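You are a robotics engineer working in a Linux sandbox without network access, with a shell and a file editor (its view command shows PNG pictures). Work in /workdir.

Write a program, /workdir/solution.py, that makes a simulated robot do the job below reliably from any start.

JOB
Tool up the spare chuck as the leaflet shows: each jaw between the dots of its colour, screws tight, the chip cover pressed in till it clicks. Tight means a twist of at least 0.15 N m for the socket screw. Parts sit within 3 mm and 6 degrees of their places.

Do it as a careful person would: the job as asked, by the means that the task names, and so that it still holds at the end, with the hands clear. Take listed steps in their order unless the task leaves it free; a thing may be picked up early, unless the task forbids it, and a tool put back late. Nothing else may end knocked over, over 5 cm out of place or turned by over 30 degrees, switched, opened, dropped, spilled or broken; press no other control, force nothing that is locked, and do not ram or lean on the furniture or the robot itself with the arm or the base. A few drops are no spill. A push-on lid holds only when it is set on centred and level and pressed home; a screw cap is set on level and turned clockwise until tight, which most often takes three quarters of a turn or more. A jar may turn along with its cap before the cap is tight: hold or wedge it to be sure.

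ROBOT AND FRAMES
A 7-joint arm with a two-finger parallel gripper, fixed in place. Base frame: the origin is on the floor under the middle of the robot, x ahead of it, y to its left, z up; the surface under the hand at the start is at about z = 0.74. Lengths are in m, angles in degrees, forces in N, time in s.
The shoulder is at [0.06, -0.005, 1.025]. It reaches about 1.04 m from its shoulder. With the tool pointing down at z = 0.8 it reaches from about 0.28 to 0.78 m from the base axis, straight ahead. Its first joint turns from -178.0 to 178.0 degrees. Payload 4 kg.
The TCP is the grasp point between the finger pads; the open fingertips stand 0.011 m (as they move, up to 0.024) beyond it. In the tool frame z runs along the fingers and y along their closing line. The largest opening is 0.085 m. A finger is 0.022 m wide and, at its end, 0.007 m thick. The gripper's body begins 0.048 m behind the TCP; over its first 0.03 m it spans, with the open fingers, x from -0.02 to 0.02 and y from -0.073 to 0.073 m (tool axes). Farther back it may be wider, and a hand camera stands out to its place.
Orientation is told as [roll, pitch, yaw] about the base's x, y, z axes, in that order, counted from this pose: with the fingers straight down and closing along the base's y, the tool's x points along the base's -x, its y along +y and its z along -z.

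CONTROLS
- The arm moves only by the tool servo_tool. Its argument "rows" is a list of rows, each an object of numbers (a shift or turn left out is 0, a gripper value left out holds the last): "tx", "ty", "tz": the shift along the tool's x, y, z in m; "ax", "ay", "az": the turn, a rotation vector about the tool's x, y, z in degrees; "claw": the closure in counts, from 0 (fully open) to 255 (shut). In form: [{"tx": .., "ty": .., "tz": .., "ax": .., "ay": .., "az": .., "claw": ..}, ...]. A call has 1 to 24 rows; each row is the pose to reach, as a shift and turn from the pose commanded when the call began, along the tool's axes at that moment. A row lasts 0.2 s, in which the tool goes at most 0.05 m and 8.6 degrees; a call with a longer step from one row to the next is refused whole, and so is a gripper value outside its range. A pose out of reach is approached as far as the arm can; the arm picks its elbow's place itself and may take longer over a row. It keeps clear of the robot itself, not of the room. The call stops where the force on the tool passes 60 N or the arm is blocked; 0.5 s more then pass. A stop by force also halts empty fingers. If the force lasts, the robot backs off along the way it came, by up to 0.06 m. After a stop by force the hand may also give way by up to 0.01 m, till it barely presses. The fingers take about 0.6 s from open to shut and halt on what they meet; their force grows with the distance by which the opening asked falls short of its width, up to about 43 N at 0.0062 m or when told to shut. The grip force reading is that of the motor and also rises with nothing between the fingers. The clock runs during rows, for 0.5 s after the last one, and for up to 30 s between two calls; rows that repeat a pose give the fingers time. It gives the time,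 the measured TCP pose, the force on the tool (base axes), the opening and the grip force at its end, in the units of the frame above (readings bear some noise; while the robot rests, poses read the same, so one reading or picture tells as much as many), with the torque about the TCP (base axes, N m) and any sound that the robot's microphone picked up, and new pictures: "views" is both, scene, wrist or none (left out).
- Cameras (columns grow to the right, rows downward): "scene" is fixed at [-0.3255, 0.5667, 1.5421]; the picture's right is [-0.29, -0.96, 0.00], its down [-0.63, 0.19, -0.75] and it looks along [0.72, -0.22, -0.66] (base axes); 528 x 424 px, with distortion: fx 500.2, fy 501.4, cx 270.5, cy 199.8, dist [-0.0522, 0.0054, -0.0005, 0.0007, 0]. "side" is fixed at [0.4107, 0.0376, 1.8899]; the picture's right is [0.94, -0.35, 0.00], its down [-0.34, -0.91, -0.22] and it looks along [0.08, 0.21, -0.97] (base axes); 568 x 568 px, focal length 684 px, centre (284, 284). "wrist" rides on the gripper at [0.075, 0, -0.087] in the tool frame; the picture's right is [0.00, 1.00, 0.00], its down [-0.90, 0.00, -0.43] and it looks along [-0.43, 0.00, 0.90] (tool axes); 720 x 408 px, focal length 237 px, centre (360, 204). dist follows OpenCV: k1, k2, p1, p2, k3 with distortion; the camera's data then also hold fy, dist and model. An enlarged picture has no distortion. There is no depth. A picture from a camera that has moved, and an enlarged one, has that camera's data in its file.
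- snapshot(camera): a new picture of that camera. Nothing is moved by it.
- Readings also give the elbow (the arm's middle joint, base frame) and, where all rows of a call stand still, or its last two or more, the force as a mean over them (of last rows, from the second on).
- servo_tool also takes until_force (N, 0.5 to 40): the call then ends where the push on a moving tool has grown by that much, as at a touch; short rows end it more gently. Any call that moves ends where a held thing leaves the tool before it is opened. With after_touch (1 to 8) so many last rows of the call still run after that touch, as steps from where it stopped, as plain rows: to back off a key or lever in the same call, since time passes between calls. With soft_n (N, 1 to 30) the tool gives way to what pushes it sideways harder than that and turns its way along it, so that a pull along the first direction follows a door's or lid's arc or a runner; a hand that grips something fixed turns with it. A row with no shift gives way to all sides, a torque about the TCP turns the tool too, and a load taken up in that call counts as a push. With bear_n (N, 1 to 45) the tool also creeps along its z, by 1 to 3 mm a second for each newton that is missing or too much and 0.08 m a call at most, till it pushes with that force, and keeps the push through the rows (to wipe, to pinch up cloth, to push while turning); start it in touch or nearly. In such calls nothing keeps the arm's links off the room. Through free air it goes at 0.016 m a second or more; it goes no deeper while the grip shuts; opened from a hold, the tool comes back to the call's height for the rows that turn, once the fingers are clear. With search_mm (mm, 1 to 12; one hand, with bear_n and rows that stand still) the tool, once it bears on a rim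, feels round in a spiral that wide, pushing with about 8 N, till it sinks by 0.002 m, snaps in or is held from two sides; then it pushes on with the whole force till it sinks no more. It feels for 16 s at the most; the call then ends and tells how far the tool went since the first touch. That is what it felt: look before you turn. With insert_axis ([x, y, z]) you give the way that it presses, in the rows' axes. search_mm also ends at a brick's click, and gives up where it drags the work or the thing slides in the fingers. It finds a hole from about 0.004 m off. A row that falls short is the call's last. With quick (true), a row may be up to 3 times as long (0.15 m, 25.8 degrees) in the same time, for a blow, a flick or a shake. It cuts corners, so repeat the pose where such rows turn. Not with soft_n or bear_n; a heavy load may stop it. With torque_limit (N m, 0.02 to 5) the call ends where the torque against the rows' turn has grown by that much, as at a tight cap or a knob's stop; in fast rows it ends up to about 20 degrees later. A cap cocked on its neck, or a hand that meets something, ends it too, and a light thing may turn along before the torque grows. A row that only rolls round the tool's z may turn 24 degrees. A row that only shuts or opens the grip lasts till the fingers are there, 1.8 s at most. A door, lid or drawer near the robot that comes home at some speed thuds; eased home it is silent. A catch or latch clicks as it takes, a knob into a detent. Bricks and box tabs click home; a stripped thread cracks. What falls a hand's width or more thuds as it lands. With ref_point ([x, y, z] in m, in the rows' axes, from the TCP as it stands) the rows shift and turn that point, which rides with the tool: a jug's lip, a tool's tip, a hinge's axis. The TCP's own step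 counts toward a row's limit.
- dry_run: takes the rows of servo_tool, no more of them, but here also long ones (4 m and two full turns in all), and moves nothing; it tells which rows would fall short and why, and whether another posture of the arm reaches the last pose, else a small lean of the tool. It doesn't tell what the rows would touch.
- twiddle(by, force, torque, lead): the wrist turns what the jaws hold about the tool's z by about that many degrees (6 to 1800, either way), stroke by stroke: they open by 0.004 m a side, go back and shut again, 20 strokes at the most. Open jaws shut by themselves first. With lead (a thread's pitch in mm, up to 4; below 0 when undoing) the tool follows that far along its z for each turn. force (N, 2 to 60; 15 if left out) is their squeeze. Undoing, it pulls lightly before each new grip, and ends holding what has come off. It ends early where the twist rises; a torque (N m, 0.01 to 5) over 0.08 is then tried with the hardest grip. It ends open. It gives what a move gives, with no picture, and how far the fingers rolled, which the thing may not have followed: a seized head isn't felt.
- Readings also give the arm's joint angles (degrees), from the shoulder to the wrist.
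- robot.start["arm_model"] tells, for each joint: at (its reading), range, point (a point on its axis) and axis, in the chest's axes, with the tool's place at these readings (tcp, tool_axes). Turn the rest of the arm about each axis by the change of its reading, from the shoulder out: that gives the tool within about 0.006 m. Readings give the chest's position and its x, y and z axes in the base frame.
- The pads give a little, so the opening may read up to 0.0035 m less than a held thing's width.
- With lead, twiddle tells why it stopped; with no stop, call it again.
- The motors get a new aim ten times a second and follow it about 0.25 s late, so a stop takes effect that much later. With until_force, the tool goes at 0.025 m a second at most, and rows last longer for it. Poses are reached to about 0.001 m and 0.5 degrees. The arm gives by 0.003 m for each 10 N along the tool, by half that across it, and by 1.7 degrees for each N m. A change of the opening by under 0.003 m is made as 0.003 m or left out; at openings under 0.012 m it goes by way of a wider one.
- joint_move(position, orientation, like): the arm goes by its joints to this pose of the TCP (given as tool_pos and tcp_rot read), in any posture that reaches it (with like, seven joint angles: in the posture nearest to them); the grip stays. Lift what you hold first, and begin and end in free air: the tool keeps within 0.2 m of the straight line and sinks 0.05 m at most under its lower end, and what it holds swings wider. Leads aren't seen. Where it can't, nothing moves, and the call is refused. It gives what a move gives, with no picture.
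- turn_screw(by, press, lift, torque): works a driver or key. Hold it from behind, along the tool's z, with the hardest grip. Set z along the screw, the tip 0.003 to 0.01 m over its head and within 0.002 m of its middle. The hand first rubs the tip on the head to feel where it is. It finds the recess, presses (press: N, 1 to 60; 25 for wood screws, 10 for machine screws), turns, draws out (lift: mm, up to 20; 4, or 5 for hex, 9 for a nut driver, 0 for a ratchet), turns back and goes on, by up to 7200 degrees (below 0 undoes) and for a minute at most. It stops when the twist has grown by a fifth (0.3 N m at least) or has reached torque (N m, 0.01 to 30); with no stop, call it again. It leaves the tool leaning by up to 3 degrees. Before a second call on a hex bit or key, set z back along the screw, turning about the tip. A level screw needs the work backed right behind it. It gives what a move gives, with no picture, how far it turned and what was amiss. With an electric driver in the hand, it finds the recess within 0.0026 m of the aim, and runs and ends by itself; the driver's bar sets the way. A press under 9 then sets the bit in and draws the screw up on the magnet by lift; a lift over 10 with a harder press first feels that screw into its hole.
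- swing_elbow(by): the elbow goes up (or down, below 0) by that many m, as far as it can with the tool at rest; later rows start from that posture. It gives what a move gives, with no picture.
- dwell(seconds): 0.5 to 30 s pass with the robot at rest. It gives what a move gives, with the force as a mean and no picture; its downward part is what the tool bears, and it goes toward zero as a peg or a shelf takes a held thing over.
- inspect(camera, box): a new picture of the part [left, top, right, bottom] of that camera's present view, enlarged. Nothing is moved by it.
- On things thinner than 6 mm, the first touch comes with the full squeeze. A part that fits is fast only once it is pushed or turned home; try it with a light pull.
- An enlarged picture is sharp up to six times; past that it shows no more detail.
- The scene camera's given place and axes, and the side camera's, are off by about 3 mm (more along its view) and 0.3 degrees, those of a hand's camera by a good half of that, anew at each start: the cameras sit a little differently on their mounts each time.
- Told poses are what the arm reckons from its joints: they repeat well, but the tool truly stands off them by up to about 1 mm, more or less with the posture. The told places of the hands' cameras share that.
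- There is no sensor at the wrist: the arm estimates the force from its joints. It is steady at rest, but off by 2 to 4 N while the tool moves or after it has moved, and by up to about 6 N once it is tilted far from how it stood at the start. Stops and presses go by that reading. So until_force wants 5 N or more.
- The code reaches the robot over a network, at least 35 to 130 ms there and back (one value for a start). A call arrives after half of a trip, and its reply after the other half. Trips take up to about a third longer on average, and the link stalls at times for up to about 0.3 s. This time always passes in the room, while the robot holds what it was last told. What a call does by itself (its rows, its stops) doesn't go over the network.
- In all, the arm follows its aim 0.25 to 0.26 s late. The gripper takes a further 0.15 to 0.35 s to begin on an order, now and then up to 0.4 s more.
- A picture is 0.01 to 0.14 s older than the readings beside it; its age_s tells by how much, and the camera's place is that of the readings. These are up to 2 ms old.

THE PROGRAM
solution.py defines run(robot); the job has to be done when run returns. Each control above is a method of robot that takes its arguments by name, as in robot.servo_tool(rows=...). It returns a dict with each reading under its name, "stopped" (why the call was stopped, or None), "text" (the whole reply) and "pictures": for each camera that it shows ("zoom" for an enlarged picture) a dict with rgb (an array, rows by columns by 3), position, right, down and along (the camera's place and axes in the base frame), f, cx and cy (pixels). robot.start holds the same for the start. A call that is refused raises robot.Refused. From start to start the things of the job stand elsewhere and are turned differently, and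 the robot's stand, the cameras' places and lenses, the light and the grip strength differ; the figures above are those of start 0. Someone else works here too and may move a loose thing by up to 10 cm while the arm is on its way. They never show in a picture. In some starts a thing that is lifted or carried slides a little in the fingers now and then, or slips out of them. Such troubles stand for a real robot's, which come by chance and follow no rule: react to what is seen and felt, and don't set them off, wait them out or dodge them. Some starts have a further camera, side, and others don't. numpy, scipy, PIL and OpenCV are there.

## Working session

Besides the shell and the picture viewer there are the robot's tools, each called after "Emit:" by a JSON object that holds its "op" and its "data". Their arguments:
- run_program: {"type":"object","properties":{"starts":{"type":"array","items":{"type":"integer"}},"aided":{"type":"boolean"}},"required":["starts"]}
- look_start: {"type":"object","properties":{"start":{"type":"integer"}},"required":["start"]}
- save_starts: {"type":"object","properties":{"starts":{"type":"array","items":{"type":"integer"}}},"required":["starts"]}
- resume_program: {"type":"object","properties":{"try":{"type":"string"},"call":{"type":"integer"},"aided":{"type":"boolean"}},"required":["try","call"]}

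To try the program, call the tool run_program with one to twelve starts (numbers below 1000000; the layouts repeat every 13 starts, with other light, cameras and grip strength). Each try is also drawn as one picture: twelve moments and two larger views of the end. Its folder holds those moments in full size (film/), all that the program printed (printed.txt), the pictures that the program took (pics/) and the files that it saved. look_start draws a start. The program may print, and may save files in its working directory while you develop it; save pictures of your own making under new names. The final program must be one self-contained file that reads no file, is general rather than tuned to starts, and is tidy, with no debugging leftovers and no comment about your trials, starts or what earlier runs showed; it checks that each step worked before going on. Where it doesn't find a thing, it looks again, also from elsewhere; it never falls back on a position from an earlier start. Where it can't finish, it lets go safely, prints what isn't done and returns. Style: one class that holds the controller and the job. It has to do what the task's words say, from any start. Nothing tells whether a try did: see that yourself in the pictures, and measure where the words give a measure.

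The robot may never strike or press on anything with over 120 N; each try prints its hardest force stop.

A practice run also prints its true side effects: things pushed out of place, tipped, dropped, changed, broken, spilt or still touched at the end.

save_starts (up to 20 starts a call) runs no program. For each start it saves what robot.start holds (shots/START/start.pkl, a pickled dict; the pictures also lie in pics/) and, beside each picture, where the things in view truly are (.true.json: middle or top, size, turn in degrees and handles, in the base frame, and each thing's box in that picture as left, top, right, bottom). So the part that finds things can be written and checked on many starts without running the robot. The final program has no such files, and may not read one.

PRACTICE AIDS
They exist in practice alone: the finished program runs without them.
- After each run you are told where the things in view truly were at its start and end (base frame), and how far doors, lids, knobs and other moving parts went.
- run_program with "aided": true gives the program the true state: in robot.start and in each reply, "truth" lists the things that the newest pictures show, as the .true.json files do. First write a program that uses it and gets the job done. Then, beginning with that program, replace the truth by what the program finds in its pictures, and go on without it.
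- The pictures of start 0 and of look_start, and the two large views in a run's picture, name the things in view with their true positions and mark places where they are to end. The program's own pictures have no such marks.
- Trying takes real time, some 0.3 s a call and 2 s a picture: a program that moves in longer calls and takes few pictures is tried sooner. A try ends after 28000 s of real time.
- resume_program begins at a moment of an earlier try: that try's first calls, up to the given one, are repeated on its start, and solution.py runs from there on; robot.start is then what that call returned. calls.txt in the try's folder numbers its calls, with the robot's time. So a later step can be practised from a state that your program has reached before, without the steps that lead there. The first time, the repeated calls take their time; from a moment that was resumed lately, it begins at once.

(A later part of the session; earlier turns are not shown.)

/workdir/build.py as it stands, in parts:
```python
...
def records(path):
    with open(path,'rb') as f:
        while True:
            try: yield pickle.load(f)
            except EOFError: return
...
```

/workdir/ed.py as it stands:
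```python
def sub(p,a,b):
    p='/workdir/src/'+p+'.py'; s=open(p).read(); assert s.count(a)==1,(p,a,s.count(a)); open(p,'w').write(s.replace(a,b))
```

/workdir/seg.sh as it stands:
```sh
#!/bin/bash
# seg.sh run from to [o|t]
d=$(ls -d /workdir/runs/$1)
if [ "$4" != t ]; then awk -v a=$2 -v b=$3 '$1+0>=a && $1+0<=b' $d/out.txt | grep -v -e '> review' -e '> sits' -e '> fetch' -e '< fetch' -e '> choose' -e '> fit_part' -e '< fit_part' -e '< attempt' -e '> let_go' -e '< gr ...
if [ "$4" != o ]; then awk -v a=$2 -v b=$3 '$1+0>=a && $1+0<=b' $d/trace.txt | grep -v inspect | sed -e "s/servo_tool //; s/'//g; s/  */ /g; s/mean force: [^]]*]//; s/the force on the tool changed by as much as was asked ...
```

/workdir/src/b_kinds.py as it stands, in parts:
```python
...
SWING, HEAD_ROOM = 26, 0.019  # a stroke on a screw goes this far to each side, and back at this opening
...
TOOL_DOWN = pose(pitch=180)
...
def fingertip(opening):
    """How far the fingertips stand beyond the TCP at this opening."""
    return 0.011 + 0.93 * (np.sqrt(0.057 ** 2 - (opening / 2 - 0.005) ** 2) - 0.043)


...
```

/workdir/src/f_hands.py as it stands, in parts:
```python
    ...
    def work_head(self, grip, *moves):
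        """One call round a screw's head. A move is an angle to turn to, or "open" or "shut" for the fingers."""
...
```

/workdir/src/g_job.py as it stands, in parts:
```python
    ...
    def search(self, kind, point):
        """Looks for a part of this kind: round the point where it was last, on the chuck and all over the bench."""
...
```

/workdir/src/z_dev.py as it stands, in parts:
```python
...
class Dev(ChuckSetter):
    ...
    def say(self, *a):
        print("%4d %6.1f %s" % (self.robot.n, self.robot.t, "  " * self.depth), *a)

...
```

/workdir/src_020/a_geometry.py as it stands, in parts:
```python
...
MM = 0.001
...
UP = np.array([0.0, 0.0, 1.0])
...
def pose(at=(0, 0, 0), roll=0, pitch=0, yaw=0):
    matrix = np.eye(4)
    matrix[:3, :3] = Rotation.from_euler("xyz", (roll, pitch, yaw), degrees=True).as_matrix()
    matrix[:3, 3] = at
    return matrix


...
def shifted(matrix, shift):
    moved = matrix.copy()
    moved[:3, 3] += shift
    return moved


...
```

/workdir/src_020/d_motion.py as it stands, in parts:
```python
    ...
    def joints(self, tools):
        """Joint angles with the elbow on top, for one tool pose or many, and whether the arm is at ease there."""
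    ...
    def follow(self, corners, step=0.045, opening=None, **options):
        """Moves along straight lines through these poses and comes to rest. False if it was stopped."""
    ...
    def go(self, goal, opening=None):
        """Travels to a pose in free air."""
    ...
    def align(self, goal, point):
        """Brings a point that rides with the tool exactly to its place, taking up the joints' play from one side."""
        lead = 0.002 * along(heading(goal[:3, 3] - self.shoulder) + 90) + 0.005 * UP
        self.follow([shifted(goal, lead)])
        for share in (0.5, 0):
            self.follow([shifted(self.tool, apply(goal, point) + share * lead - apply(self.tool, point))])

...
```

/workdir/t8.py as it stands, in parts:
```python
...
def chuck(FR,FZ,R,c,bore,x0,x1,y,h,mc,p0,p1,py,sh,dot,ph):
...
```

Emit:
{"op": "run_program", "data": {"starts": [300,301,302,303,304,305,306,307,308,309,310,311], "aided": true}}

```text
start 300: the program ran to its end; ended at 1972 s after 1109 calls; force stops 0; side effects: none; picture: runs/026_start300/film.png
truly, at the start (base frame, m): jaw key middle [0.322, -0.184, 0.748], turned 43.0 degrees; top jaw middle [0.525, -0.038, 0.758], turned -11.0 degrees; stop post middle [0.603, -0.196, 0.765], turned -23.0 degrees; jaw key middle [0.534, 0.192, 0.748], turned -49.0 degrees; top jaw middle [0.441, -0.055, 0.758], turned -13.0 degrees; stop post middle [0.336, -0.51, 0.765], turned -102.0 degrees; jaw key middle [0.724, -0.001, 0.748], turned -108.0 degrees; top jaw middle [0.587, 0.063, 0.758], turned 83.0 degrees; stop post middle [0.311, -0.303, 0.765], turned -164.0 degrees; socket screw middle [0.464, -0.384, 0.745], turned 74.0 degrees; socket screw middle [0.414, -0.527, 0.762], turned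 -94.0 degrees; socket screw middle [0.41, -0.579, 0.762], turned -94.0 degrees; chip cover middle [0.607, -0.116, 0.755], turned -99.0 degrees
truly, at the end (base frame, m): jaw key middle [0.49, -0.215, 0.821], turned 120.0 degrees; top jaw middle [0.563, -0.25, 0.838], turned 1.0 degrees; stop post middle [0.45, -0.25, 0.823], turned -8.0 degrees; jaw key middle [0.55, -0.25, 0.821], turned -179.0 degrees; top jaw middle [0.484, -0.204, 0.838], turned 121.0 degrees; stop post middle [0.54, -0.198, 0.823], turned -57.0 degrees; jaw key middle [0.49, -0.285, 0.821], turned -120.0 degrees; top jaw middle [0.484, -0.296, 0.838], turned -120.0 degrees; stop post middle [0.54, -0.302, 0.823], turned -148.0 degrees; socket screw middle [0.477, -0.193, 0.829], turned -19.0 degrees; socket screw middle [0.576, -0.25, 0.829], turned 168.0 degrees; socket screw middle [0.477, -0.307, 0.829], turned 170.0 degrees; chip cover middle [0.51, -0.25, 0.817], turned -129.0 degrees; t-handle hex key middle [0.598, -0.421, 0.803], turned -82.0 degrees; hex key holder middle [0.598, -0.421, 0.76], turned -82.0 degrees; leaflet middle [0.81, -0.343, 0.873], turned -78.0 degrees
screw (red): the screw turns without getting tight
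screw (yellow): the screw turns without getting tight
stop post (blue): it could not be seen well enough to take it
The chuck is tooled up.
END 1109 1971.8

start 301: the program ran to its end; ended at 2341 s after 1342 calls; force stops 0; side effects: none; picture: runs/026_start301/film.png
truly, at the start (base frame, m): jaw key middle [0.405, 0.533, 0.748], turned 53.0 degrees; top jaw middle [0.211, 0.401, 0.758], turned 6.0 degrees; stop post middle [0.468, 0.422, 0.765], turned -68.0 degrees; jaw key middle [0.048, 0.63, 0.748], turned 41.0 degrees; top jaw middle [0.244, 0.568, 0.758], turned 64.0 degrees; stop post middle [0.261, 0.28, 0.765], turned 114.0 degrees; jaw key middle [0.388, 0.599, 0.748], turned -91.0 degrees; top jaw middle [0.171, 0.678, 0.758], turned -56.0 degrees; stop post middle [0.613, 0.18, 0.765], turned 59.0 degrees; socket screw middle [0.365, 0.265, 0.745], turned 126.0 degrees; socket screw middle [0.449, 0.127, 0.762], turned -46.0 degrees; socket screw middle [0.485, 0.09, 0.762], turned -46.0 degrees; chip cover middle [0.302, 0.656, 0.755], turned -39.0 degrees; t-handle hex key middle [0.555, 0.384, 0.803], turned -51.0 degrees
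truly, at the end (base frame, m): jaw key middle [0.371, 0.393, 0.821], turned 105.0 degrees; top jaw middle [0.398, 0.469, 0.838], turned 45.0 degrees; stop post middle [0.419, 0.416, 0.823], turned -69.0 degrees; top jaw middle [0.31, 0.445, 0.838], turned 166.0 degrees; stop post middle [0.318, 0.389, 0.823], turned 62.0 degrees; jaw key middle [0.322, 0.442, 0.821], turned -15.0 degrees; top jaw middle [0.374, 0.38, 0.838], turned -75.0 degrees; stop post middle [0.345, 0.489, 0.823], turned 105.0 degrees; socket screw middle [0.378, 0.368, 0.829], turned 176.0 degrees; socket screw middle [0.407, 0.478, 0.829], turned -136.0 degrees; socket screw middle [0.297, 0.448, 0.829], turned -152.0 degrees; chip cover middle [0.361, 0.431, 0.817], turned -45.0 degrees; t-handle hex key middle [0.555, 0.384, 0.803], turned -51.0 degrees; hex key holder middle [0.555, 0.384, 0.76], turned -51.0 degrees; leaflet middle [0.561, 0.652, 0.873], turned -45.0 degrees; chuck parts holder middle [0.47, 0.148, 0.75], turned -46.0 degrees
solution.py:1122: UserWarning: Gimbal lock detected. Setting third angle to zero since it is not possible to uniquely determine all angles.
  return self.grip(plan)
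solution.py:1280: UserWarning: Gimbal lock detected. Setting third angle to zero since it is not possible to uniquely determine all angles.
  self.set_down(place)
chip cover: it slipped out of the fingers
screw (red): the screw turns without getting tight
screw (red): the screw turns without getting tight
screw (red): the screw turns without getting tight
screw (red): the screw turns without getting tight
stop post (yellow): it slipped out of the fingers
The chuck is tooled up.
END 1342 2341.3

start 302: the program ran to its end; ended at 1047 s after 549 calls; force stops 0; side effects: none; picture: runs/026_start302/film.png
truly, at the start (base frame, m): jaw key middle [0.506, 0.49, 0.748], turned 124.0 degrees; top jaw middle [0.282, 0.429, 0.758], turned 65.0 degrees; stop post middle [0.687, -0.012, 0.765], turned 11.0 degrees; jaw key middle [0.334, 0.458, 0.748], turned 116.0 degrees; top jaw middle [0.27, 0.502, 0.758], turned 39.0 degrees; stop post middle [0.578, 0.046, 0.765], turned -7.0 degrees; jaw key middle [0.323, 0.307, 0.748], turned -28.0 degrees; top jaw middle [0.199, 0.543, 0.758], turned -102.0 degrees; stop post middle [0.595, -0.033, 0.765], turned 122.0 degrees; socket screw middle [0.449, 0.189, 0.745], turned 82.0 degrees; socket screw middle [0.607, 0.112, 0.762], turned -51.0 degrees; socket screw middle [0.64, 0.071, 0.762], turned -51.0 degrees; chip cover middle [0.436, 0.528, 0.755], turned -46.0 degrees; chuck parts holder middle [0.63, 0.131, 0.75], turned -51.0 degrees
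truly, at the end (base frame, m): jaw key middle [0.512, 0.322, 0.821], turned 105.0 degrees; top jaw middle [0.54, 0.398, 0.838], turned 45.0 degrees; stop post middle [0.46, 0.318, 0.823], turned 55.0 degrees; jaw key middle [0.463, 0.371, 0.821], turned 165.0 degrees; top jaw middle [0.451, 0.374, 0.838], turned 165.0 degrees; stop post middle [0.56, 0.345, 0.823], turned 24.0 degrees; jaw key middle [0.53, 0.389, 0.821], turned -135.0 degrees; top jaw middle [0.516, 0.309, 0.838], turned -75.0 degrees; stop post middle [0.487, 0.419, 0.823], turned 166.0 degrees; socket screw middle [0.438, 0.378, 0.829], turned 25.0 degrees; socket screw middle [0.519, 0.297, 0.829], turned -140.0 degrees; socket screw middle [0.549, 0.407, 0.829], turned -170.0 degrees; chip cover middle [0.502, 0.361, 0.817], turned -62.0 degrees; t-handle hex key middle [0.73, 0.323, 0.803], turned -43.0 degrees; hex key holder middle [0.73, 0.323, 0.76], turned -43.0 degrees; leaflet middle [0.613, 0.646, 0.873], turned -62.0 degrees
screw (blue): the fingers did not get hold of it
The chuck is tooled up.
END 549 1047.3

start 303: the program ran to its end; ended at 4400 s after 2545 calls; force stops 0; side effects: none; picture: runs/026_start303/film.png
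truly, at the start (base frame, m): jaw key middle [0.333, 0.072, 0.748], turned -44.0 degrees; top jaw middle [0.456, -0.055, 0.758], turned -34.0 degrees; stop post middle [0.347, -0.147, 0.765], turned 144.0 degrees; jaw key middle [0.396, -0.046, 0.748], turned 6.0 degrees; top jaw middle [0.426, 0.032, 0.758], turned -1.0 degrees; stop post middle [0.351, -0.462, 0.765], turned 127.0 degrees; jaw key middle [0.561, 0.141, 0.748], turned 160.0 degrees; top jaw middle [0.616, 0.143, 0.758], turned 26.0 degrees; stop post middle [0.431, -0.566, 0.765], turned 37.0 degrees; socket screw middle [0.423, -0.35, 0.762], turned -92.0 degrees; socket screw middle [0.421, -0.402, 0.762], turned -92.0 degrees; socket screw middle [0.419, -0.454, 0.762], turned -92.0 degrees; chip cover middle [0.586, 0.029, 0.755], turned -43.0 degrees; t-handle hex key middle [0.606, -0.356, 0.803], turned -76.0 degrees; chuck parts holder middle [0.451, -0.403, 0.75], turned -92.0 degrees; hex key holder middle [0.606, -0.356, 0.76], turned -76.0 degrees
truly, at the end (base frame, m): jaw key middle [0.49, -0.235, 0.821], turned -120.0 degrees; top jaw middle [0.563, -0.2, 0.838], turned 0.0 degrees; stop post middle [0.347, -0.147, 0.765], turned 144.0 degrees; jaw key middle [0.49, -0.165, 0.821], turned -60.0 degrees; top jaw middle [0.483, -0.154, 0.838], turned 120.0 degrees; stop post middle [0.351, -0.462, 0.765], turned 127.0 degrees; jaw key middle [0.55, -0.2, 0.821], turned 0.0 degrees; top jaw middle [0.483, -0.246, 0.838], turned -120.0 degrees; stop post middle [0.431, -0.566, 0.765], turned 37.0 degrees; socket screw middle [0.477, -0.143, 0.829], turned -177.0 degrees; socket screw middle [0.477, -0.257, 0.829], turned -152.0 degrees; socket screw middle [0.576, -0.2, 0.829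], turned 81.0 degrees; chip cover middle [0.51, -0.2, 0.817], turned -73.0 degrees; t-handle hex key middle [0.606, -0.356, 0.803], turned -76.0 degrees; hex key holder middle [0.606, -0.356, 0.76], turned -76.0 degrees; chuck parts holder middle [0.451, -0.403, 0.75], turned -92.0 degrees
 (red): it is no longer where it was
screw (red): the screw turns without getting tight
screw (red): the screw turns without getting tight
screw (blue): the screw turns without getting tight
screw (blue): the screw turns without getting tight
screw (blue): the screw turns without getting tight
screw (blue): the screw turns without getting tight
screw (blue): the screw turns without getting tight
screw (blue): the screw turns without getting tight
screw (blue): the screw turns without getting tight
screw (blue): the screw turns without getting tight
screw (blue): the screw turns without getting tight
Not done: screw (blue), stop post (yellow), stop post (red), stop post (blue)
END 2545 4400.0

start 304: the program ran to its end; ended at 1267 s after 662 calls; force stops 0; side effects: none; picture: runs/026_start304/film.png
truly, at the start (base frame, m): jaw key middle [0.567, 0.568, 0.748], turned 2.0 degrees; top jaw middle [0.498, 0.47, 0.758], turned 47.0 degrees; stop post middle [0.491, 0.4, 0.765], turned -156.0 degrees; jaw key middle [0.576, 0.442, 0.748], turned 63.0 degrees; top jaw middle [0.358, 0.294, 0.758], turned -102.0 degrees; stop post middle [0.684, 0.334, 0.765], turned -52.0 degrees; jaw key middle [0.329, 0.369, 0.748], turned 137.0 degrees; top jaw middle [0.374, 0.623, 0.758], turned 83.0 degrees; stop post middle [0.7, 0.256, 0.765], turned -131.0 degrees; socket screw middle [0.59, 0.083, 0.745], turned 153.0 degrees; socket screw middle [0.696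, 0.023, 0.762], turned -56.0 degrees; socket screw middle [0.725, -0.02, 0.762], turned -56.0 degrees; chip cover middle [0.39, 0.419, 0.755], turned 179.0 degrees
truly, at the end (base frame, m): jaw key middle [0.534, 0.3, 0.821], turned -15.0 degrees; top jaw middle [0.61, 0.327, 0.838], turned 46.0 degrees; stop post middle [0.557, 0.348, 0.823], turned -172.0 degrees; jaw key middle [0.601, 0.318, 0.821], turned 45.0 degrees; top jaw middle [0.521, 0.304, 0.838], turned 165.0 degrees; stop post middle [0.53, 0.247, 0.823], turned -53.0 degrees; jaw key middle [0.583, 0.251, 0.821], turned 105.0 degrees; top jaw middle [0.586, 0.238, 0.838], turned -75.0 degrees; stop post middle [0.631, 0.274, 0.823], turned -131.0 degrees; socket screw middle [0.509, 0.307, 0.829], turned 28.0 degrees; socket screw middle [0.59, 0.226, 0.829], turned -141.0 degrees; socket screw middle [0.619, 0.336, 0.829], turned -130.0 degrees; chip cover middle [0.573, 0.29, 0.817], turned 163.0 degrees; t-handle hex key middle [0.779, 0.197, 0.803], turned -72.0 degrees; hex key holder middle [0.779, 0.197, 0.76], turned -72.0 degrees; leaflet middle [0.795, 0.532, 0.873], turned -47.0 degrees
screw (yellow): the screw turns without getting tight
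The chuck is tooled up.
END 662 1267.4

start 305: the program ran to its end; ended at 3079 s after 1710 calls; force stops 0; side effects: none; picture: runs/026_start305/film.png
truly, at the start (base frame, m): jaw key middle [0.603, 0.22, 0.748], turned 135.0 degrees; top jaw middle [0.463, -0.041, 0.758], turned 30.0 degrees; stop post middle [0.603, -0.33, 0.748], turned 165.0 degrees; jaw key middle [0.326, 0.077, 0.748], turned -90.0 degrees; top jaw middle [0.398, 0.048, 0.758], turned -26.0 degrees; stop post middle [0.352, -0.499, 0.765], turned 70.0 degrees; jaw key middle [0.343, -0.211, 0.748], turned 87.0 degrees; top jaw middle [0.516, 0.142, 0.758], turned -128.0 degrees; stop post middle [0.607, -0.616, 0.765], turned -114.0 degrees; socket screw middle [0.419, -0.303, 0.745], turned 121.0 degrees; socket screw middle [0.425, -0.448, 0.762], turned -88.0 degrees; socket screw middle [0.426, -0.5, 0.762], turned -88.0 degrees; chip cover middle [0.555, -0.064, 0.755], turned -93.0 degrees; chuck parts holder middle [0.454, -0.447, 0.75], turned -88.0 degrees; t-handle hex key middle [0.629, -0.454, 0.803], turned -93.0 degrees; hex key holder middle [0.629, -0.455, 0.76], turned -93.0 degrees
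truly, at the end (base frame, m): jaw key middle [0.55, -0.2, 0.821], turned 0.0 degrees; top jaw middle [0.563, -0.2, 0.838], turned 0.0 degrees; stop post middle [0.45, -0.2, 0.823], turned 134.0 degrees; jaw key middle [0.49, -0.165, 0.821], turned -60.0 degrees; top jaw middle [0.483, -0.154, 0.838], turned 121.0 degrees; stop post middle [0.54, -0.252, 0.823], turned 100.0 degrees; jaw key middle [0.49, -0.235, 0.821], turned 61.0 degrees; top jaw middle [0.484, -0.246, 0.838], turned -119.0 degrees; stop post middle [0.54, -0.148, 0.823], turned -113.0 degrees; socket screw middle [0.477, -0.143, 0.829], turned -107.0 degrees; socket screw middle [0.576, -0.2, 0.829], turned 175.0 degrees; socket screw middle [0.477, -0.257, 0.829], turned -179.0 degrees; chip cover middle [0.51, -0.2, 0.817], turned -108.0 degrees; t-handle hex key middle [0.629, -0.454, 0.803], turned -93.0 degrees; leaflet middle [0.785, -0.106, 0.873], turned -78.0 degrees; hex key holder middle [0.629, -0.455, 0.76], turned -93.0 degrees
solution.py:1122: UserWarning: Gimbal lock detected. Setting third angle to zero since it is not possible to uniquely determine all angles.
  return self.grip(plan)
solution.py:1280: UserWarning: Gimbal lock detected. Setting third angle to zero since it is not possible to uniquely determine all angles.
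  self.set_down(place)
screw (red): the screw turns without getting tight
screw (red): the screw turns without getting tight
screw (red): the screw turns without getting tight
screw (red): the screw turns without getting tight
screw (yellow): the screw turns without getting tight
screw (blue): it slipped out of the fingers
The chuck is tooled up.
END 1710 3079.4

start 306: the program ran to its end; ended at 943 s after 494 calls; force stops 0; side effects: none; picture: runs/026_start306/film.png
truly, at the start (base frame, m): jaw key middle [0.32, 0.24, 0.748], turned -131.0 degrees; top jaw middle [0.624, 0.397, 0.758], turned 6.0 degrees; stop post middle [0.594, 0.006, 0.765], turned 166.0 degrees; jaw key middle [0.503, 0.493, 0.748], turned 86.0 degrees; top jaw middle [0.478, 0.342, 0.758], turned -149.0 degrees; stop post middle [0.873, 0.184, 0.765], turned 17.0 degrees; jaw key middle [0.408, 0.408, 0.748], turned -9.0 degrees; top jaw middle [0.39, 0.466, 0.758], turned 66.0 degrees; stop post middle [0.566, 0.067, 0.765], turned -120.0 degrees; socket screw middle [0.511, 0.066, 0.745], turned -121.0 degrees; socket screw middle [0.687, -0.091, 0.762], turned -40.0 degrees; socket screw middle [0.727, -0.124, 0.762], turned -40.0 degrees; chip cover middle [0.56, 0.439, 0.755], turned -22.0 degrees
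truly, at the end (base frame, m): jaw key middle [0.654, 0.18, 0.821], turned -74.0 degrees; top jaw middle [0.681, 0.256, 0.838], turned 45.0 degrees; stop post middle [0.628, 0.277, 0.823], turned -165.0 degrees; jaw key middle [0.672, 0.247, 0.821], turned 45.0 degrees; top jaw middle [0.592, 0.233, 0.838], turned 165.0 degrees; stop post middle [0.601, 0.177, 0.823], turned 31.0 degrees; jaw key middle [0.605, 0.23, 0.821], turned -15.0 degrees; top jaw middle [0.657, 0.168, 0.838], turned -74.0 degrees; stop post middle [0.702, 0.203, 0.823], turned -104.0 degrees; socket screw middle [0.58, 0.236, 0.829], turned 18.0 degrees; socket screw middle [0.69, 0.266, 0.829], turned -118.0 degrees; socket screw middle [0.661, 0.155, 0.829], turned -117.0 degrees; chip cover middle [0.644, 0.219, 0.817], turned -52.0 degrees; t-handle hex key middle [0.891, 0.058, 0.803], turned -53.0 degrees; leaflet middle [0.932, 0.334, 0.873], turned -44.0 degrees; hex key holder middle [0.891, 0.058, 0.76], turned -53.0 degrees
The chuck is tooled up.
END 494 942.7

start 307: the program ran to its end; ended at 1294 s after 775 calls; force stops 0; side effects: none; picture: runs/026_start307/film.png
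truly, at the start (base frame, m): jaw key middle [0.663, -0.09, 0.748], turned 62.0 degrees; top jaw middle [0.587, -0.005, 0.758], turned 27.0 degrees; stop post middle [0.483, -0.439, 0.765], turned -172.0 degrees; jaw key middle [0.731, -0.107, 0.748], turned 82.0 degrees; top jaw middle [0.667, 0.001, 0.758], turned -6.0 degrees; stop post middle [0.496, -0.533, 0.765], turned 114.0 degrees; jaw key middle [0.798, -0.145, 0.748], turned 124.0 degrees; top jaw middle [0.724, 0.085, 0.758], turned -157.0 degrees; stop post middle [0.526, -0.177, 0.765], turned 173.0 degrees; socket screw middle [0.513, -0.352, 0.745], turned 176.0 degrees; socket screw middle [0.572, -0.453, 0.762], turned -91.0 degrees; socket screw middle [0.572, -0.505, 0.762], turned -91.0 degrees; chip cover middle [0.624, 0.078, 0.755], turned -61.0 degrees
truly, at the end (base frame, m): jaw key middle [0.64, -0.165, 0.821], turned 120.0 degrees; top jaw middle [0.713, -0.2, 0.838], turned 0.0 degrees; stop post middle [0.69, -0.148, 0.823], turned -143.0 degrees; jaw key middle [0.7, -0.2, 0.821], turned 0.0 degrees; top jaw middle [0.633, -0.154, 0.838], turned 120.0 degrees; stop post middle [0.69, -0.252, 0.823], turned 142.0 degrees; jaw key middle [0.64, -0.235, 0.821], turned 60.0 degrees; top jaw middle [0.634, -0.246, 0.838], turned -119.0 degrees; stop post middle [0.6, -0.2, 0.823], turned 171.0 degrees; socket screw middle [0.627, -0.143, 0.829], turned -11.0 degrees; socket screw middle [0.726, -0.2, 0.829], turned 148.0 degrees; socket screw middle [0.627, -0.257, 0.829], turned -178.0 degrees; chip cover middle [0.66, -0.2, 0.817], turned -106.0 degrees; t-handle hex key middle [0.737, -0.359, 0.803], turned -122.0 degrees; hex key holder middle [0.737, -0.359, 0.76], turned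 -122.0 degrees; chuck parts holder middle [0.602, -0.454, 0.75], turned -91.0 degrees
The chuck is tooled up.
END 775 1293.5

start 308: the program ran to its end; ended at 1038 s after 526 calls; force stops 0; side effects: none; picture: runs/026_start308/film.png
truly, at the start (base frame, m): jaw key middle [0.481, 0.083, 0.748], turned -168.0 degrees; top jaw middle [0.463, 0.379, 0.758], turned 53.0 degrees; stop post middle [0.542, 0.047, 0.765], turned -176.0 degrees; jaw key middle [0.442, 0.252, 0.748], turned 78.0 degrees; top jaw middle [0.297, 0.375, 0.758], turned 51.0 degrees; stop post middle [0.583, 0.135, 0.765], turned 32.0 degrees; jaw key middle [0.365, 0.257, 0.748], turned 143.0 degrees; top jaw middle [0.345, 0.639, 0.758], turned -168.0 degrees; stop post middle [0.655, 0.173, 0.765], turned 51.0 degrees; socket screw middle [0.655, 0.063, 0.762], turned -35.0 degrees; socket screw middle [0.697, 0.033, 0.762], turned -35.0 degrees; socket screw middle [0.74, 0.004, 0.762], turned -35.0 degrees; chip cover middle [0.372, 0.468, 0.755], turned -131.0 degrees
truly, at the end (base frame, m): jaw key middle [0.583, 0.251, 0.821], turned -75.0 degrees; top jaw middle [0.61, 0.327, 0.838], turned 46.0 degrees; stop post middle [0.631, 0.274, 0.823], turned -160.0 degrees; jaw key middle [0.534, 0.3, 0.821], turned -15.0 degrees; top jaw middle [0.521, 0.304, 0.838], turned 166.0 degrees; stop post middle [0.53, 0.247, 0.823], turned -103.0 degrees; jaw key middle [0.601, 0.318, 0.821], turned 46.0 degrees; top jaw middle [0.586, 0.239, 0.838], turned -75.0 degrees; stop post middle [0.557, 0.348, 0.823], turned 65.0 degrees; socket screw middle [0.619, 0.336, 0.829], turned -169.0 degrees; socket screw middle [0.509, 0.307, 0.829], turned -109.0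 degrees; socket screw middle [0.59, 0.226, 0.829], turned -123.0 degrees; chip cover middle [0.573, 0.29, 0.817], turned -176.0 degrees; t-handle hex key middle [0.754, 0.204, 0.803], turned -32.0 degrees; hex key holder middle [0.754, 0.204, 0.76], turned -32.0 degrees; leaflet middle [0.758, 0.551, 0.873], turned -51.0 degrees
jaw key (red): it slipped out of the fingers
stop post (blue): it slipped out of the fingers
The chuck is tooled up.
END 526 1038.3

start 309: the program ran to its end; ended at 1703 s after 897 calls; force stops 0; side effects: none; picture: runs/026_start309/film.png
truly, at the start (base frame, m): jaw key middle [0.558, 0.025, 0.748], turned 45.0 degrees; top jaw middle [0.516, 0.245, 0.758], turned 48.0 degrees; stop post middle [0.716, -0.104, 0.765], turned 92.0 degrees; jaw key middle [0.319, 0.289, 0.748], turned 149.0 degrees; top jaw middle [0.405, 0.314, 0.758], turned -147.0 degrees; stop post middle [0.664, 0.104, 0.765], turned -94.0 degrees; jaw key middle [0.526, 0.352, 0.748], turned -163.0 degrees; top jaw middle [0.423, 0.571, 0.758], turned -35.0 degrees; stop post middle [0.601, 0.009, 0.765], turned -133.0 degrees; socket screw middle [0.526, 0.122, 0.745], turned -178.0 degrees; socket screw middle [0.743, -0.035, 0.762], turned -45.0 degrees; socket screw middle [0.779, -0.072, 0.762], turned -45.0 degrees; chip cover middle [0.511, 0.408, 0.755], turned -52.0 degrees
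truly, at the end (base frame, m): jaw key middle [0.605, 0.229, 0.821], turned -15.0 degrees; top jaw middle [0.681, 0.256, 0.838], turned 45.0 degrees; stop post middle [0.701, 0.204, 0.823], turned 122.0 degrees; jaw key middle [0.672, 0.247, 0.821], turned 45.0 degrees; top jaw middle [0.592, 0.233, 0.838], turned 165.0 degrees; stop post middle [0.601, 0.177, 0.823], turned -78.0 degrees; jaw key middle [0.654, 0.18, 0.821], turned 105.0 degrees; top jaw middle [0.657, 0.168, 0.838], turned -75.0 degrees; stop post middle [0.628, 0.277, 0.823], turned -101.0 degrees; socket screw middle [0.58, 0.236, 0.829], turned 16.0 degrees; socket screw middle [0.69, 0.266, 0.829], turned -138.0 degrees; socket screw middle [0.661, 0.155, 0.829], turned -118.0 degrees; chip cover middle [0.644, 0.219, 0.817], turned -81.0 degrees; t-handle hex key middle [0.835, 0.181, 0.803], turned -16.0 degrees; hex key holder middle [0.835, 0.181, 0.76], turned -16.0 degrees; chuck parts holder middle [0.764, -0.014, 0.75], turned -45.0 degrees
screw (red): the screw turns without getting tight
screw (red): the screw turns without getting tight
The chuck is tooled up.
END 897 1702.7

start 310: the program ran to its end; ended at 1417 s after 773 calls; force stops 0; side effects: none; picture: runs/026_start310/film.png
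truly, at the start (base frame, m): jaw key middle [0.424, 0.304, 0.748], turned 61.0 degrees; top jaw middle [0.419, 0.423, 0.758], turned 62.0 degrees; stop post middle [0.543, 0.476, 0.765], turned 150.0 degrees; jaw key middle [0.594, 0.453, 0.748], turned -68.0 degrees; top jaw middle [0.369, 0.496, 0.758], turned -146.0 degrees; stop post middle [0.557, 0.459, 0.748], turned 170.0 degrees; jaw key middle [0.33, 0.291, 0.748], turned 51.0 degrees; top jaw middle [0.26, 0.49, 0.758], turned 70.0 degrees; stop post middle [0.404, 0.235, 0.765], turned -172.0 degrees; socket screw middle [0.46, 0.14, 0.745], turned 127.0 degrees; socket screw middle [0.621, 0.082, 0.762], turned -46.0 degrees; socket screw middle [0.657, 0.045, 0.762], turned -46.0 degrees; chip cover middle [0.519, 0.562, 0.755], turned -53.0 degrees; t-handle hex key middle [0.736, 0.252, 0.803], turned -66.0 degrees; chuck parts holder middle [0.643, 0.103, 0.75], turned -46.0 degrees
truly, at the end (base frame, m): jaw key middle [0.499, 0.336, 0.821], turned -15.0 degrees; top jaw middle [0.575, 0.363, 0.838], turned 45.0 degrees; stop post middle [0.522, 0.383, 0.823], turned 151.0 degrees; jaw key middle [0.548, 0.287, 0.821], turned -75.0 degrees; top jaw middle [0.486, 0.339, 0.838], turned 165.0 degrees; stop post middle [0.495, 0.283, 0.823], turned -124.0 degrees; jaw key middle [0.566, 0.353, 0.821], turned 45.0 degrees; top jaw middle [0.551, 0.274, 0.838], turned -75.0 degrees; stop post middle [0.595, 0.31, 0.823], turned -172.0 degrees; socket screw middle [0.474, 0.342, 0.829], turned 45.0 degrees; socket screw middle [0.555, 0.261, 0.829], turned -107.0 degrees; socket screw middle [0.584, 0.372, 0.829], turned -120.0 degrees; chip cover middle [0.537, 0.325, 0.817], turned -69.0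 degrees; t-handle hex key middle [0.736, 0.252, 0.803], turned -66.0 degrees; hex key holder middle [0.736, 0.252, 0.76], turned -66.0 degrees; leaflet middle [0.779, 0.511, 0.873], turned -46.0 degrees
solution.py:1122: UserWarning: Gimbal lock detected. Setting third angle to zero since it is not possible to uniquely determine all angles.
  return self.grip(plan)
solution.py:1280: UserWarning: Gimbal lock detected. Setting third angle to zero since it is not possible to uniquely determine all angles.
  self.set_down(place)
screw (blue): the screw turns without getting tight
The chuck is tooled up.
END 773 1417.1

start 311: the program ran to its end; ended at 2611 s after 1523 calls; force stops 0; side effects: none; picture: runs/026_start311/film.png
truly, at the start (base frame, m): jaw key middle [0.287, 0.375, 0.748], turned -135.0 degrees; top jaw middle [0.396, 0.212, 0.758], turned 74.0 degrees; stop post middle [0.501, -0.022, 0.765], turned 61.0 degrees; jaw key middle [0.509, 0.035, 0.748], turned -75.0 degrees; top jaw middle [0.56, 0.351, 0.758], turned 77.0 degrees; stop post middle [0.729, 0.038, 0.765], turned 61.0 degrees; jaw key middle [0.26, 0.229, 0.748], turned -89.0 degrees; top jaw middle [0.351, 0.296, 0.758], turned -95.0 degrees; stop post middle [0.863, -0.164, 0.765], turned 42.0 degrees; socket screw middle [0.75, 0.083, 0.745], turned 43.0 degrees; socket screw middle [0.697, -0.099, 0.762], turned -46.0 degrees; socket screw middle [0.733, -0.136, 0.762], turned -46.0 degrees; chip cover middle [0.526, 0.274, 0.755], turned -48.0 degrees
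truly, at the end (base frame, m): jaw key middle [0.618, 0.145, 0.821], turned 105.0 degrees; top jaw middle [0.646, 0.221, 0.838], turned 45.0 degrees; stop post middle [0.593, 0.242, 0.823], turned 91.0 degrees; jaw key middle [0.637, 0.212, 0.821], turned -135.0 degrees; top jaw middle [0.557, 0.197, 0.838], turned 166.0 degrees; stop post middle [0.666, 0.168, 0.823], turned 75.0 degrees; jaw key middle [0.57, 0.194, 0.821], turned 165.0 degrees; top jaw middle [0.622, 0.133, 0.838], turned -74.0 degrees; stop post middle [0.566, 0.141, 0.823], turned 86.0 degrees; socket screw middle [0.544, 0.201, 0.829], turned 37.0 degrees; socket screw middle [0.655, 0.23, 0.829], turned -132.0 degrees; socket screw middle [0.625, 0.12, 0.829], turned -135.0 degrees; chip cover middle [0.608, 0.184, 0.817], turned -47.0 degrees; t-handle hex key middle [0.864, 0.04, 0.803], turned -34.0 degrees; hex key holder middle [0.864, 0.04, 0.76], turned -34.0 degrees; leaflet middle [0.795, 0.435, 0.873], turned -48.0 degrees
screw (yellow): the screw turns without getting tight
screw (blue): the screw turns without getting tight
screw (blue): the screw turns without getting tight
screw (blue): the screw turns without getting tight
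screw (blue): the screw turns without getting tight
The chuck is tooled up.
END 1523 2611.0
```

```bash
cd /workdir && cat > tw2.py <<'EOF'
import sys,glob,re,numpy as np
for d in sorted(glob.glob(f'/workdir/runs/{sys.argv[1]}*')):
    T={int(l.split()[0]):l for l in open(d+'/trace.txt')}
    f=lambda n,k: float(re.search(' '+k+r' ([-\d.]+)',T[n]).group(1))
    F=lambda n: np.array(eval(re.search(r' F (\[[^\]]*\])',T[n]).group(1)))
    G={}; name=None
    for l in open(d+'/out.txt'):
        if '> tighten' in l: name=l.split('(')[1][:3]
        if '< twist' in l:
            n=int(l.split()[0]); G.setdefault(name,[]).append((n,float(l.split()[4])))
    for name,R in G.items():
        R=R[:5]; S=[range(n-29+5*k,n-24+5*k) for n,_ in R for k in range(6)]
        op=np.array([[f(m,'op') for m in s] for s in S])[:,1:]*1e4-100; tz=np.array([[f(m,'Tz') for m in s] for s in S]); tz=(tz[:,1:]-tz[:,:1])*100
        fo=np.mean([np.linalg.norm((F(s[-1])-F(s[0]))[:2]) for s in S])
        print(d[-3:],name,R[0][0],'g%.0f'%f(R[0][0],'g'),'op',op.mean(0).round().astype(int),'T',tz.mean(0).round().astype(int),'F%.1f'%fo,[int(v*100) for _,v in G[name][:8]],len(G[name]))
EOF
python3 tw2.py 026
```

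```text
300 red 269 g28 op [27 33 27 21] T [ 6  5 -7 -8] F2.6 [2, 10, 1, 10, 12, 9, 13, 12] 10
300 yel 649 g28 op [27 33 27 22] T [ 3  5 -1 -6] F2.5 [12, 4, 2, 10, 2, 13, 20] 7
300 blu 939 g27 op [18 24 33 32] T [ 8 22 12 10] F2.3 [22] 1
301 red 258 g30 op [27 33 24 15] T [ 6  2 -5  4] F2.6 [5, 2, 6, 14, 5, 5, 10, 5] 21
301 blu 1074 g31 op [16 26 33 27] T [ 5 11  2 -7] F2.3 [7, 8, 17] 3
301 yel 1208 g30 op [33 27 20 20] T [  1  -2 -14  19] F2.4 [19] 1
302 red 246 g32 op [28 19 22 28] T [-4 -3 20 14] F2.7 [19] 1
302 yel 317 g32 op [24 32 29 22] T [10 10 -1 -5] F2.0 [8, 9, 21] 3
302 blu 470 g32 op [17 23 32 32] T [-3 16  8 -2] F1.6 [15] 1
303 red 261 g32 op [27 29 26 30] T [-4  2  6  7] F2.3 [7, 8, 9, 9, 7, 14, 8, 7] 15
303 yel 825 g31 op [27 30 26 31] T [ 1  6 13 14] F3.3 [14, 16] 2
303 blu 927 g32 op [31 27 29 26] T [-1  0  1  5] F2.5 [11, 5, 5, 4, 6, 8, 7, 0] 45
304 red 254 g42 op [31 31 24 20] T [11  7  2 17] F2.2 [17] 1
304 yel 327 g42 op [28 32 28 21] T [ 9  7 -2 -7] F2.5 [11, 2, 12, 11, 8, 24] 6
304 blu 586 g42 op [24 26 32 28] T [-1 18 14  7] F2.5 [17] 1
305 red 268 g25 op [28 32 26 23] T [7 5 0 5] F1.9 [10, 9, 7, 7, 9, 12, 5, 5] 25
305 yel 1202 g25 op [30 32 26 27] T [4 6 3 7] F1.8 [14, 8, 6, 6, 8, 6, 3, 1] 9
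305 blu 1611 g25 op [33 27 24 24] T [ 4  1 -2 18] F1.6 [17] 1
306 red 252 g35 op [33 25 16 26] T [ 0 -2 11 22] F2.0 [21] 1
306 yel 327 g35 op [33 25 17 27] T [ -1 -13   8  16] F2.8 [16] 1
306 blu 417 g34 op [23 18 27 33] T [-6 26 22 14] F2.5 [25] 1
307 red 250 g28 op [25 15 25 32] T [-7  5 12  6] F2.2 [12, 12, 10, 17] 4
307 yel 411 g28 op [28 32 25 17] T [12  5 -4  1] F2.4 [14, 9, 10, 16] 4
307 blu 574 g28 op [23 30 32 25] T [10 11  1 -6] F2.3 [6, 13, 7, 11, 23] 5
308 red 264 g32 op [27 19 23 30] T [-8 -8 20 13] F1.7 [19] 1
308 yel 338 g33 op [32 27 20 23] T [  2  -5 -11  16] F2.8 [15] 1
308 blu 415 g33 op [27 21 24 31] T [-2 -5 19 11] F2.5 [18] 1
309 red 244 g26 op [29 31 27 15] T [ 7  5 -4  4] F2.3 [10, 4, 7, 8, 8, 8, 14, 1] 12
309 yel 715 g28 op [31 24 15 26] T [ 1 -4 12 15] F2.2 [15] 1
309 blu 804 g27 op [26 20 29 31] T [ 2 16 21 14] F2.3 [21] 1
310 red 249 g32 op [32 26 18 25] T [-4 -6 -2 12] F2.5 [9, 15] 2
310 yel 350 g32 op [27 21 26 32] T [-7  0 16  5] F1.6 [15] 1
310 blu 425 g32 op [28 32 26 23] T [ 4  6 -2  8] F2.0 [12, 8, 9, 5, 6, 8, 14, 16] 8
311 red 257 g26 op [29 32 25 16] T [17  8  1  8] F1.3 [17] 1
311 yel 332 g26 op [29 32 26 19] T [ 4 -1 -2 -1] F2.0 [10, 5, 4, 2, 4, 13, 6, 18] 8
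311 blu 669 g27 op [29 32 26 19] T [ 7  1 -3  3] F1.7 [13, 4, 4, 9, 11, 7, 7, 7] 22
```

```bash
cd /workdir && cat > zz.py <<'EOF'
import sys,glob,re,numpy as np
from build import records
for d in sorted(sum((glob.glob(f'/workdir/runs/{a}*') for a in sys.argv[1:]),[])):
    st=list(records(d+'/states.pkl'))[-1][2]
    T={int(l.split()[0]):l for l in open(d+'/trace.txt')}
    out=[]; seen=set()
    for l in open(d+'/out.txt'):
        if '> tighten' in l and l.split('(')[1][:3] not in seen:
            seen.add(l.split('(')[1][:3]); n=int(l.split()[0])
            q=[m for m in range(n,n+25) if "'rows': 24" in T[m] and 'quick' in T[m]][:12]
            z=np.mean([float(re.search(r't [\d.]+ \[([^\]]*)\]',T[m]).group(1).split()[2]) for m in q])
            op=[round(float(re.search(r' op ([\d.]+)',T[m]).group(1))*1e4-100) for m in q]
            out.append('z %.1f first<24: %s'%((z-st['chuck'][2,3])*1000,next((i for i,o in enumerate(op) if o<22),'-')))
    print(d[-3:],'chuck z %.1f'%((st['chuck'][2,3]-.81)*1000),'mount',np.round((st['mount'][:3,3]-(.075,0,-.087))*1000,1),out)
EOF
python3 zz.py 026 020; W=150 ./seg.sh 026_start303 915 932 t
```

```text
200 chuck z 0.9 mount [-0.8 -0.3  1.7] ['z 53.7 first<24: 8', 'z 53.3 first<24: 9', 'z 53.3 first<24: -']
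201 chuck z -0.5 mount [-0.4  1.2 -0.8] ['z 54.3 first<24: -', 'z 52.9 first<24: -', 'z 53.3 first<24: 10']
202 chuck z -1.3 mount [ 2.2  1.  -2.1] ['z 53.5 first<24: -', 'z 53.5 first<24: -', 'z 54.2 first<24: 10']
203 chuck z -1.2 mount [ 1.7 -1.  -2.2] ['z 53.5 first<24: -', 'z 53.4 first<24: -']
204 chuck z 0.3 mount [ 0.6  0.9 -0.4] ['z 53.9 first<24: 7', 'z 53.4 first<24: -', 'z 53.7 first<24: 10']
205 chuck z 1.5 mount [ 1.8 -0.1  1.8] ['z 53.1 first<24: 9', 'z 53.4 first<24: 9', 'z 53.4 first<24: 8']
206 chuck z -0.1 mount [-0.8  2.   0.2] ['z 53.5 first<24: -', 'z 54.0 first<24: -', 'z 53.7 first<24: 10']
207 chuck z 0.2 mount [-0.3 -1.3  1. ] ['z 53.9 first<24: 10', 'z 53.6 first<24: 10', 'z 53.5 first<24: -']
208 chuck z -1.0 mount [ 0.8 -0.8 -1.8] ['z 53.5 first<24: -', 'z 53.7 first<24: -', 'z 53.6 first<24: -']
209 chuck z -0.5 mount [ 0.8 -1.4 -1. ] ['z 53.7 first<24: 9', 'z 52.9 first<24: -', 'z 53.4 first<24: -']
210 chuck z 0.5 mount [-0.   1.6  1.3] ['z 54.2 first<24: 6', 'z 53.3 first<24: 10', 'z 54.2 first<24: 7']
211 chuck z 1.2 mount [-3.   2.8  2.1] ['z 53.5 first<24: 8', 'z 53.3 first<24: 7', 'z 53.8 first<24: 8']
300 chuck z -0.2 mount [-1.1 -1.5 -0.1] ['z 53.4 first<24: 11', 'z 53.4 first<24: 11', 'z 53.7 first<24: 10']
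301 chuck z 0.5 mount [1.3 0.8 0.2] ['z 54.5 first<24: 8', 'z 54.0 first<24: 8', 'z 54.1 first<24: 8']
302 chuck z 1.2 mount [-2.2  0.6  1.6] ['z 53.8 first<24: 9', 'z 54.1 first<24: 6', 'z 53.9 first<24: 7']
303 chuck z -1.7 mount [ 2.5  0.3 -2.8] ['z 53.9 first<24: -', 'z 53.9 first<24: -', 'z 53.7 first<24: -']
304 chuck z -0.6 mount [ 1.1 -0.8 -0.1] ['z 54.3 first<24: 10', 'z 54.1 first<24: 11', 'z 54.2 first<24: -']
305 chuck z -0.9 mount [ 4.2  0.1 -2.4] ['z 54.4 first<24: 10', 'z 53.8 first<24: -', 'z 53.3 first<24: -']
306 chuck z 0.2 mount [-2.1 -0.8  0.6] ['z 53.7 first<24: 10', 'z 53.8 first<24: 10', 'z 54.7 first<24: 7']
307 chuck z 0.0 mount [ 1.6 -1.1 -0.8] ['z 53.6 first<24: 9', 'z 53.8 first<24: 9', 'z 53.9 first<24: 8']
308 chuck z -0.8 mount [ 0.1  1.7 -1.3] ['z 54.1 first<24: 10', 'z 53.5 first<24: -', 'z 53.6 first<24: -']
309 chuck z -0.2 mount [ 0.7 -2.1 -0.4] ['z 53.6 first<24: 11', 'z 54.6 first<24: 8', 'z 53.4 first<24: -']
310 chuck z -1.3 mount [ 2.3  0.5 -2. ] ['z 53.4 first<24: -', 'z 53.7 first<24: -', 'z 53.5 first<24: -']
311 chuck z -0.5 mount [ 0.3  0.7 -0.4] ['z 54.1 first<24: 10', 'z 54.1 first<24: 10', 'z 53.1 first<24: -']
915 {rows: 1, quick: True} t 1664.7 [ 0.475 -0.1391 0.8623] [ 0. -0.2 119.5] F [-1.7, -1.5, -1.7] Tz 0.1 op 0.0127 g 31.7 q [-57 48 -64 102 48 63 -85]
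916 {rows: 1, quick: True} t 1665.5 [ 0.4759 -0.1381 0.8622] [ 0. -0.2 106.5] F [-1.4, -1.5, -2.3] Tz 0.05 op 0.0132 g 31.9 q [-55 46 -60 102 45 60 -9
917 {rows: 1, quick: True} t 1666.2 [ 0.4768 -0.1378 0.8622] [ 0. -0.2 93.8] F [-2.9, -0.2, -1.0] Tz 0.1 op 0.0127 g 31.6 q [ -54 44 -58 102 43 59 -10
918 {rows: 4, quick: True} t 1668.1 [ 0.4742 -0.1403 0.8624] [ -0.1 -0.4 145.7] F [0.7, 0.9, -0.6] Tz -0.06 op 0.0189 g 0.2 q [-61 59 -80 102 61 76 -6
919 {rows: 2, quick: True} t 1669.0 [ 0.4736 -0.1392 0.8622] [ -0.1 -0.2 132.6] F [1.7, 0.0, 0.2] Tz -0.06 op 0.0127 g 31.7 q [-59 53 -72 102 54 68 -7
920 {rows: 1, quick: True} t 1669.8 [ 0.4748 -0.1389 0.8623] [ -0.1 0. 119.7] F [0.5, 0.0, -2.4] Tz 0.04 op 0.0127 g 31.5 q [-58 50 -68 102 52 65 -88]
921 {rows: 1, quick: True} t 1670.5 [ 0.4755 -0.1382 0.8621] [ -0.1 -0.1 106.8] F [0.6, -0.9, -0.9] Tz 0.13 op 0.0132 g 32.0 q [ -57 49 -66 102 50 64 
922 {rows: 1, quick: True} t 1671.3 [ 0.4767 -0.1387 0.8622] [-0.2 0. 94. ] F [1.9, -0.3, 0.3] Tz 0.31 op 0.0127 g 31.3 q [ -56 47 -62 102 47 62 -110]
923 {rows: 4, quick: True} t 1673.3 [ 0.4729 -0.1404 0.8621] [ -0.1 -0.1 145.7] F [1.9, -0.5, -1.8] Tz 0.05 op 0.0189 g 0.0 q [-61 63 -84 102 64 79 -7
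924 {rows: 2, quick: True} t 1674.7 [ 0.4737 -0.1389 0.8622] [ 0. 0.2 132.6] F [-1.3, -1.1, 0.4] Tz -0.04 op 0.0127 g 32.4 q [-60 56 -76 103 58 72 -80
925 {rows: 1, quick: True} t 1675.5 [ 0.4747 -0.1386 0.8621] [ 0. -0.1 120.1] F [-1.9, -1.0, 0.9] Tz 0.09 op 0.0127 g 32.1 q [-59 52 -70 102 53 67 -89
926 {rows: 1, quick: True} t 1676.2 [ 0.4759 -0.1388 0.8625] [ 0.1 0.2 106.8] F [-1.6, -1.4, -1.9] Tz 0.04 op 0.0132 g 31.6 q [ -57 50 -67 102 51 65 -
927 {rows: 1, quick: True} t 1677.7 [ 0.4767 -0.1378 0.8623] [ 0.1 0.2 94.2] F [-0.6, -0.9, -4.5] Tz 0.1 op 0.0127 g 31.8 q [ -56 48 -65 102 49 63 -11
928 {rows: 4, quick: True} t 1680.4 [ 0.4738 -0.1397 0.8627] [ 0.3 0.1 146. ] F [1.3, -0.8, -0.4] Tz -0.01 op 0.0189 g 0.0 q [-61 64 -86 102 65 81 -72
929 {rows: 2, quick: True} t 1682.0 [ 0.474 -0.1395 0.8622] [ -0.2 -0.1 132.8] F [2.5, 0.2, -3.0] Tz 0.1 op 0.0127 g 32.0 q [-61 57 -78 102 59 73 -81]
930 {rows: 1, quick: True} t 1682.8 [ 0.4752 -0.1395 0.8623] [ -0.2 -0.2 120. ] F [0.7, -1.0, -4.0] Tz 0.06 op 0.0127 g 32.1 q [-59 53 -72 102 55 68 -
931 {rows: 1, quick: True} t 1683.5 [ 0.4756 -0.1385 0.8624] [ -0.1 -0.3 106.9] F [0.6, -1.1, -5.6] Tz 0.03 op 0.0132 g 32.1 q [ -58 51 -69 102 52 66 
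932 {rows: 1, quick: True} t 1684.3 [ 0.4766 -0.1383 0.8624] [-0.2 -0.3 94. ] F [1.1, 0.0, -4.7] Tz 0.15 op 0.0127 g 31.7 q [ -58 49 -66 102 50 64 -11
```

```bash
cd /workdir && python3 - <<'EOF'
from ed import sub
sub('f_hands','''        start, grip.last = grip.last if self.reply["grip_force"] > 10 else None, poses[-1]
''','''        start, grip.last = grip.last, poses[-1]
''')
sub('f_hands','''        twists = []
        for _ in range(6):
''','''        self.work_head(grip, "open")
        grip.last, twists = self.tool, []
        for _ in range(6):
''')
sub('f_hands','''idle = self.work_head(grip, "open", SWING)''','''idle = self.work_head(grip, "open", SWING)''')
sub('f_hands','last=None)','last=axis @ hand)')
EOF
grep -n "> tighten" runs/026_start305/out.txt | head -2
cat > c4.py <<'EOF'
screw = next(s for s in job.steps if not s.done)
screw.placed = True
axis = screw.station @ pose((0.066, 0, 0.0293 + fingertip(0.013)))
axis[2, 3] += 0.81 - job.chuck[2, 3]
hands = [pose((0.0045, 0, 0), yaw=yaw) @ TOOL_DOWN for yaw in (0, 180)]
hand = min([(abs(job.joints(axis @ h)[0][0, 6]), i) for i, h in enumerate(hands)])[1]
hand = hands[hand]
job.go(shifted(axis @ hand, 0.03 * UP), HEAD_ROOM + 0.002)
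job.align(shifted(axis @ hand, 0.016 * UP), inv(hand)[:3, 3])
job.follow([shifted(job.tool, UP * (axis - job.tool)[2, 3])], 0.004, until_force=12)
grip = Record(axis=axis, hand=hand, angle=0, last=axis @ hand)
def yaw():
    job.robot.inspect(camera="wrist", box=[300, 200, 420, 268])
    return ([t["yaw"] for t in job.robot.truth if "screw" in t["name"] and norm(np.array(t["centre"][:2]) - axis[:2, 3]) < 0.01] + [np.nan])[0]
for k in range(13):
    job.work_head(grip, *["open", SWING, "shut", -SWING] * 3)
job.say("TEST run", yaw())
for dz in (1, 1, 0, 2, 3, 4, 5, 1):
    grip.axis = shifted(axis, dz * MM * UP)
    job.work_head(grip, "open", 0)
    grip.last = job.tool
    T, O = [], []
    for k in range(6):
        idle = job.work_head(grip, *(["open"] if k else []), SWING)
        t, o = [], []
        for move in ("shut", 19.5, 13, 0, -13, -26):
            t.append(job.work_head(grip, move) - idle); o.append(job.reply["opening"] * 1e4 - 100)
        T.append(t); O.append(o)
    job.say("TEST", dz, "z %.4f" % job.tool[2, 3], (np.mean(T, 0) * 100).round(), np.mean(O, 0).round(), yaw())
job.work_head(grip, "open", 0)
EOF
python3 build.py dev codefile=c4.py state=runs/026_start305:$(grep "> tighten" runs/026_start305/out.txt | head -1 | awk '{print $1}')
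```

```text
204: 220  347.8    > tighten screw (red)
242: 404  678.0    > tighten screw (red)
1665 lines
```

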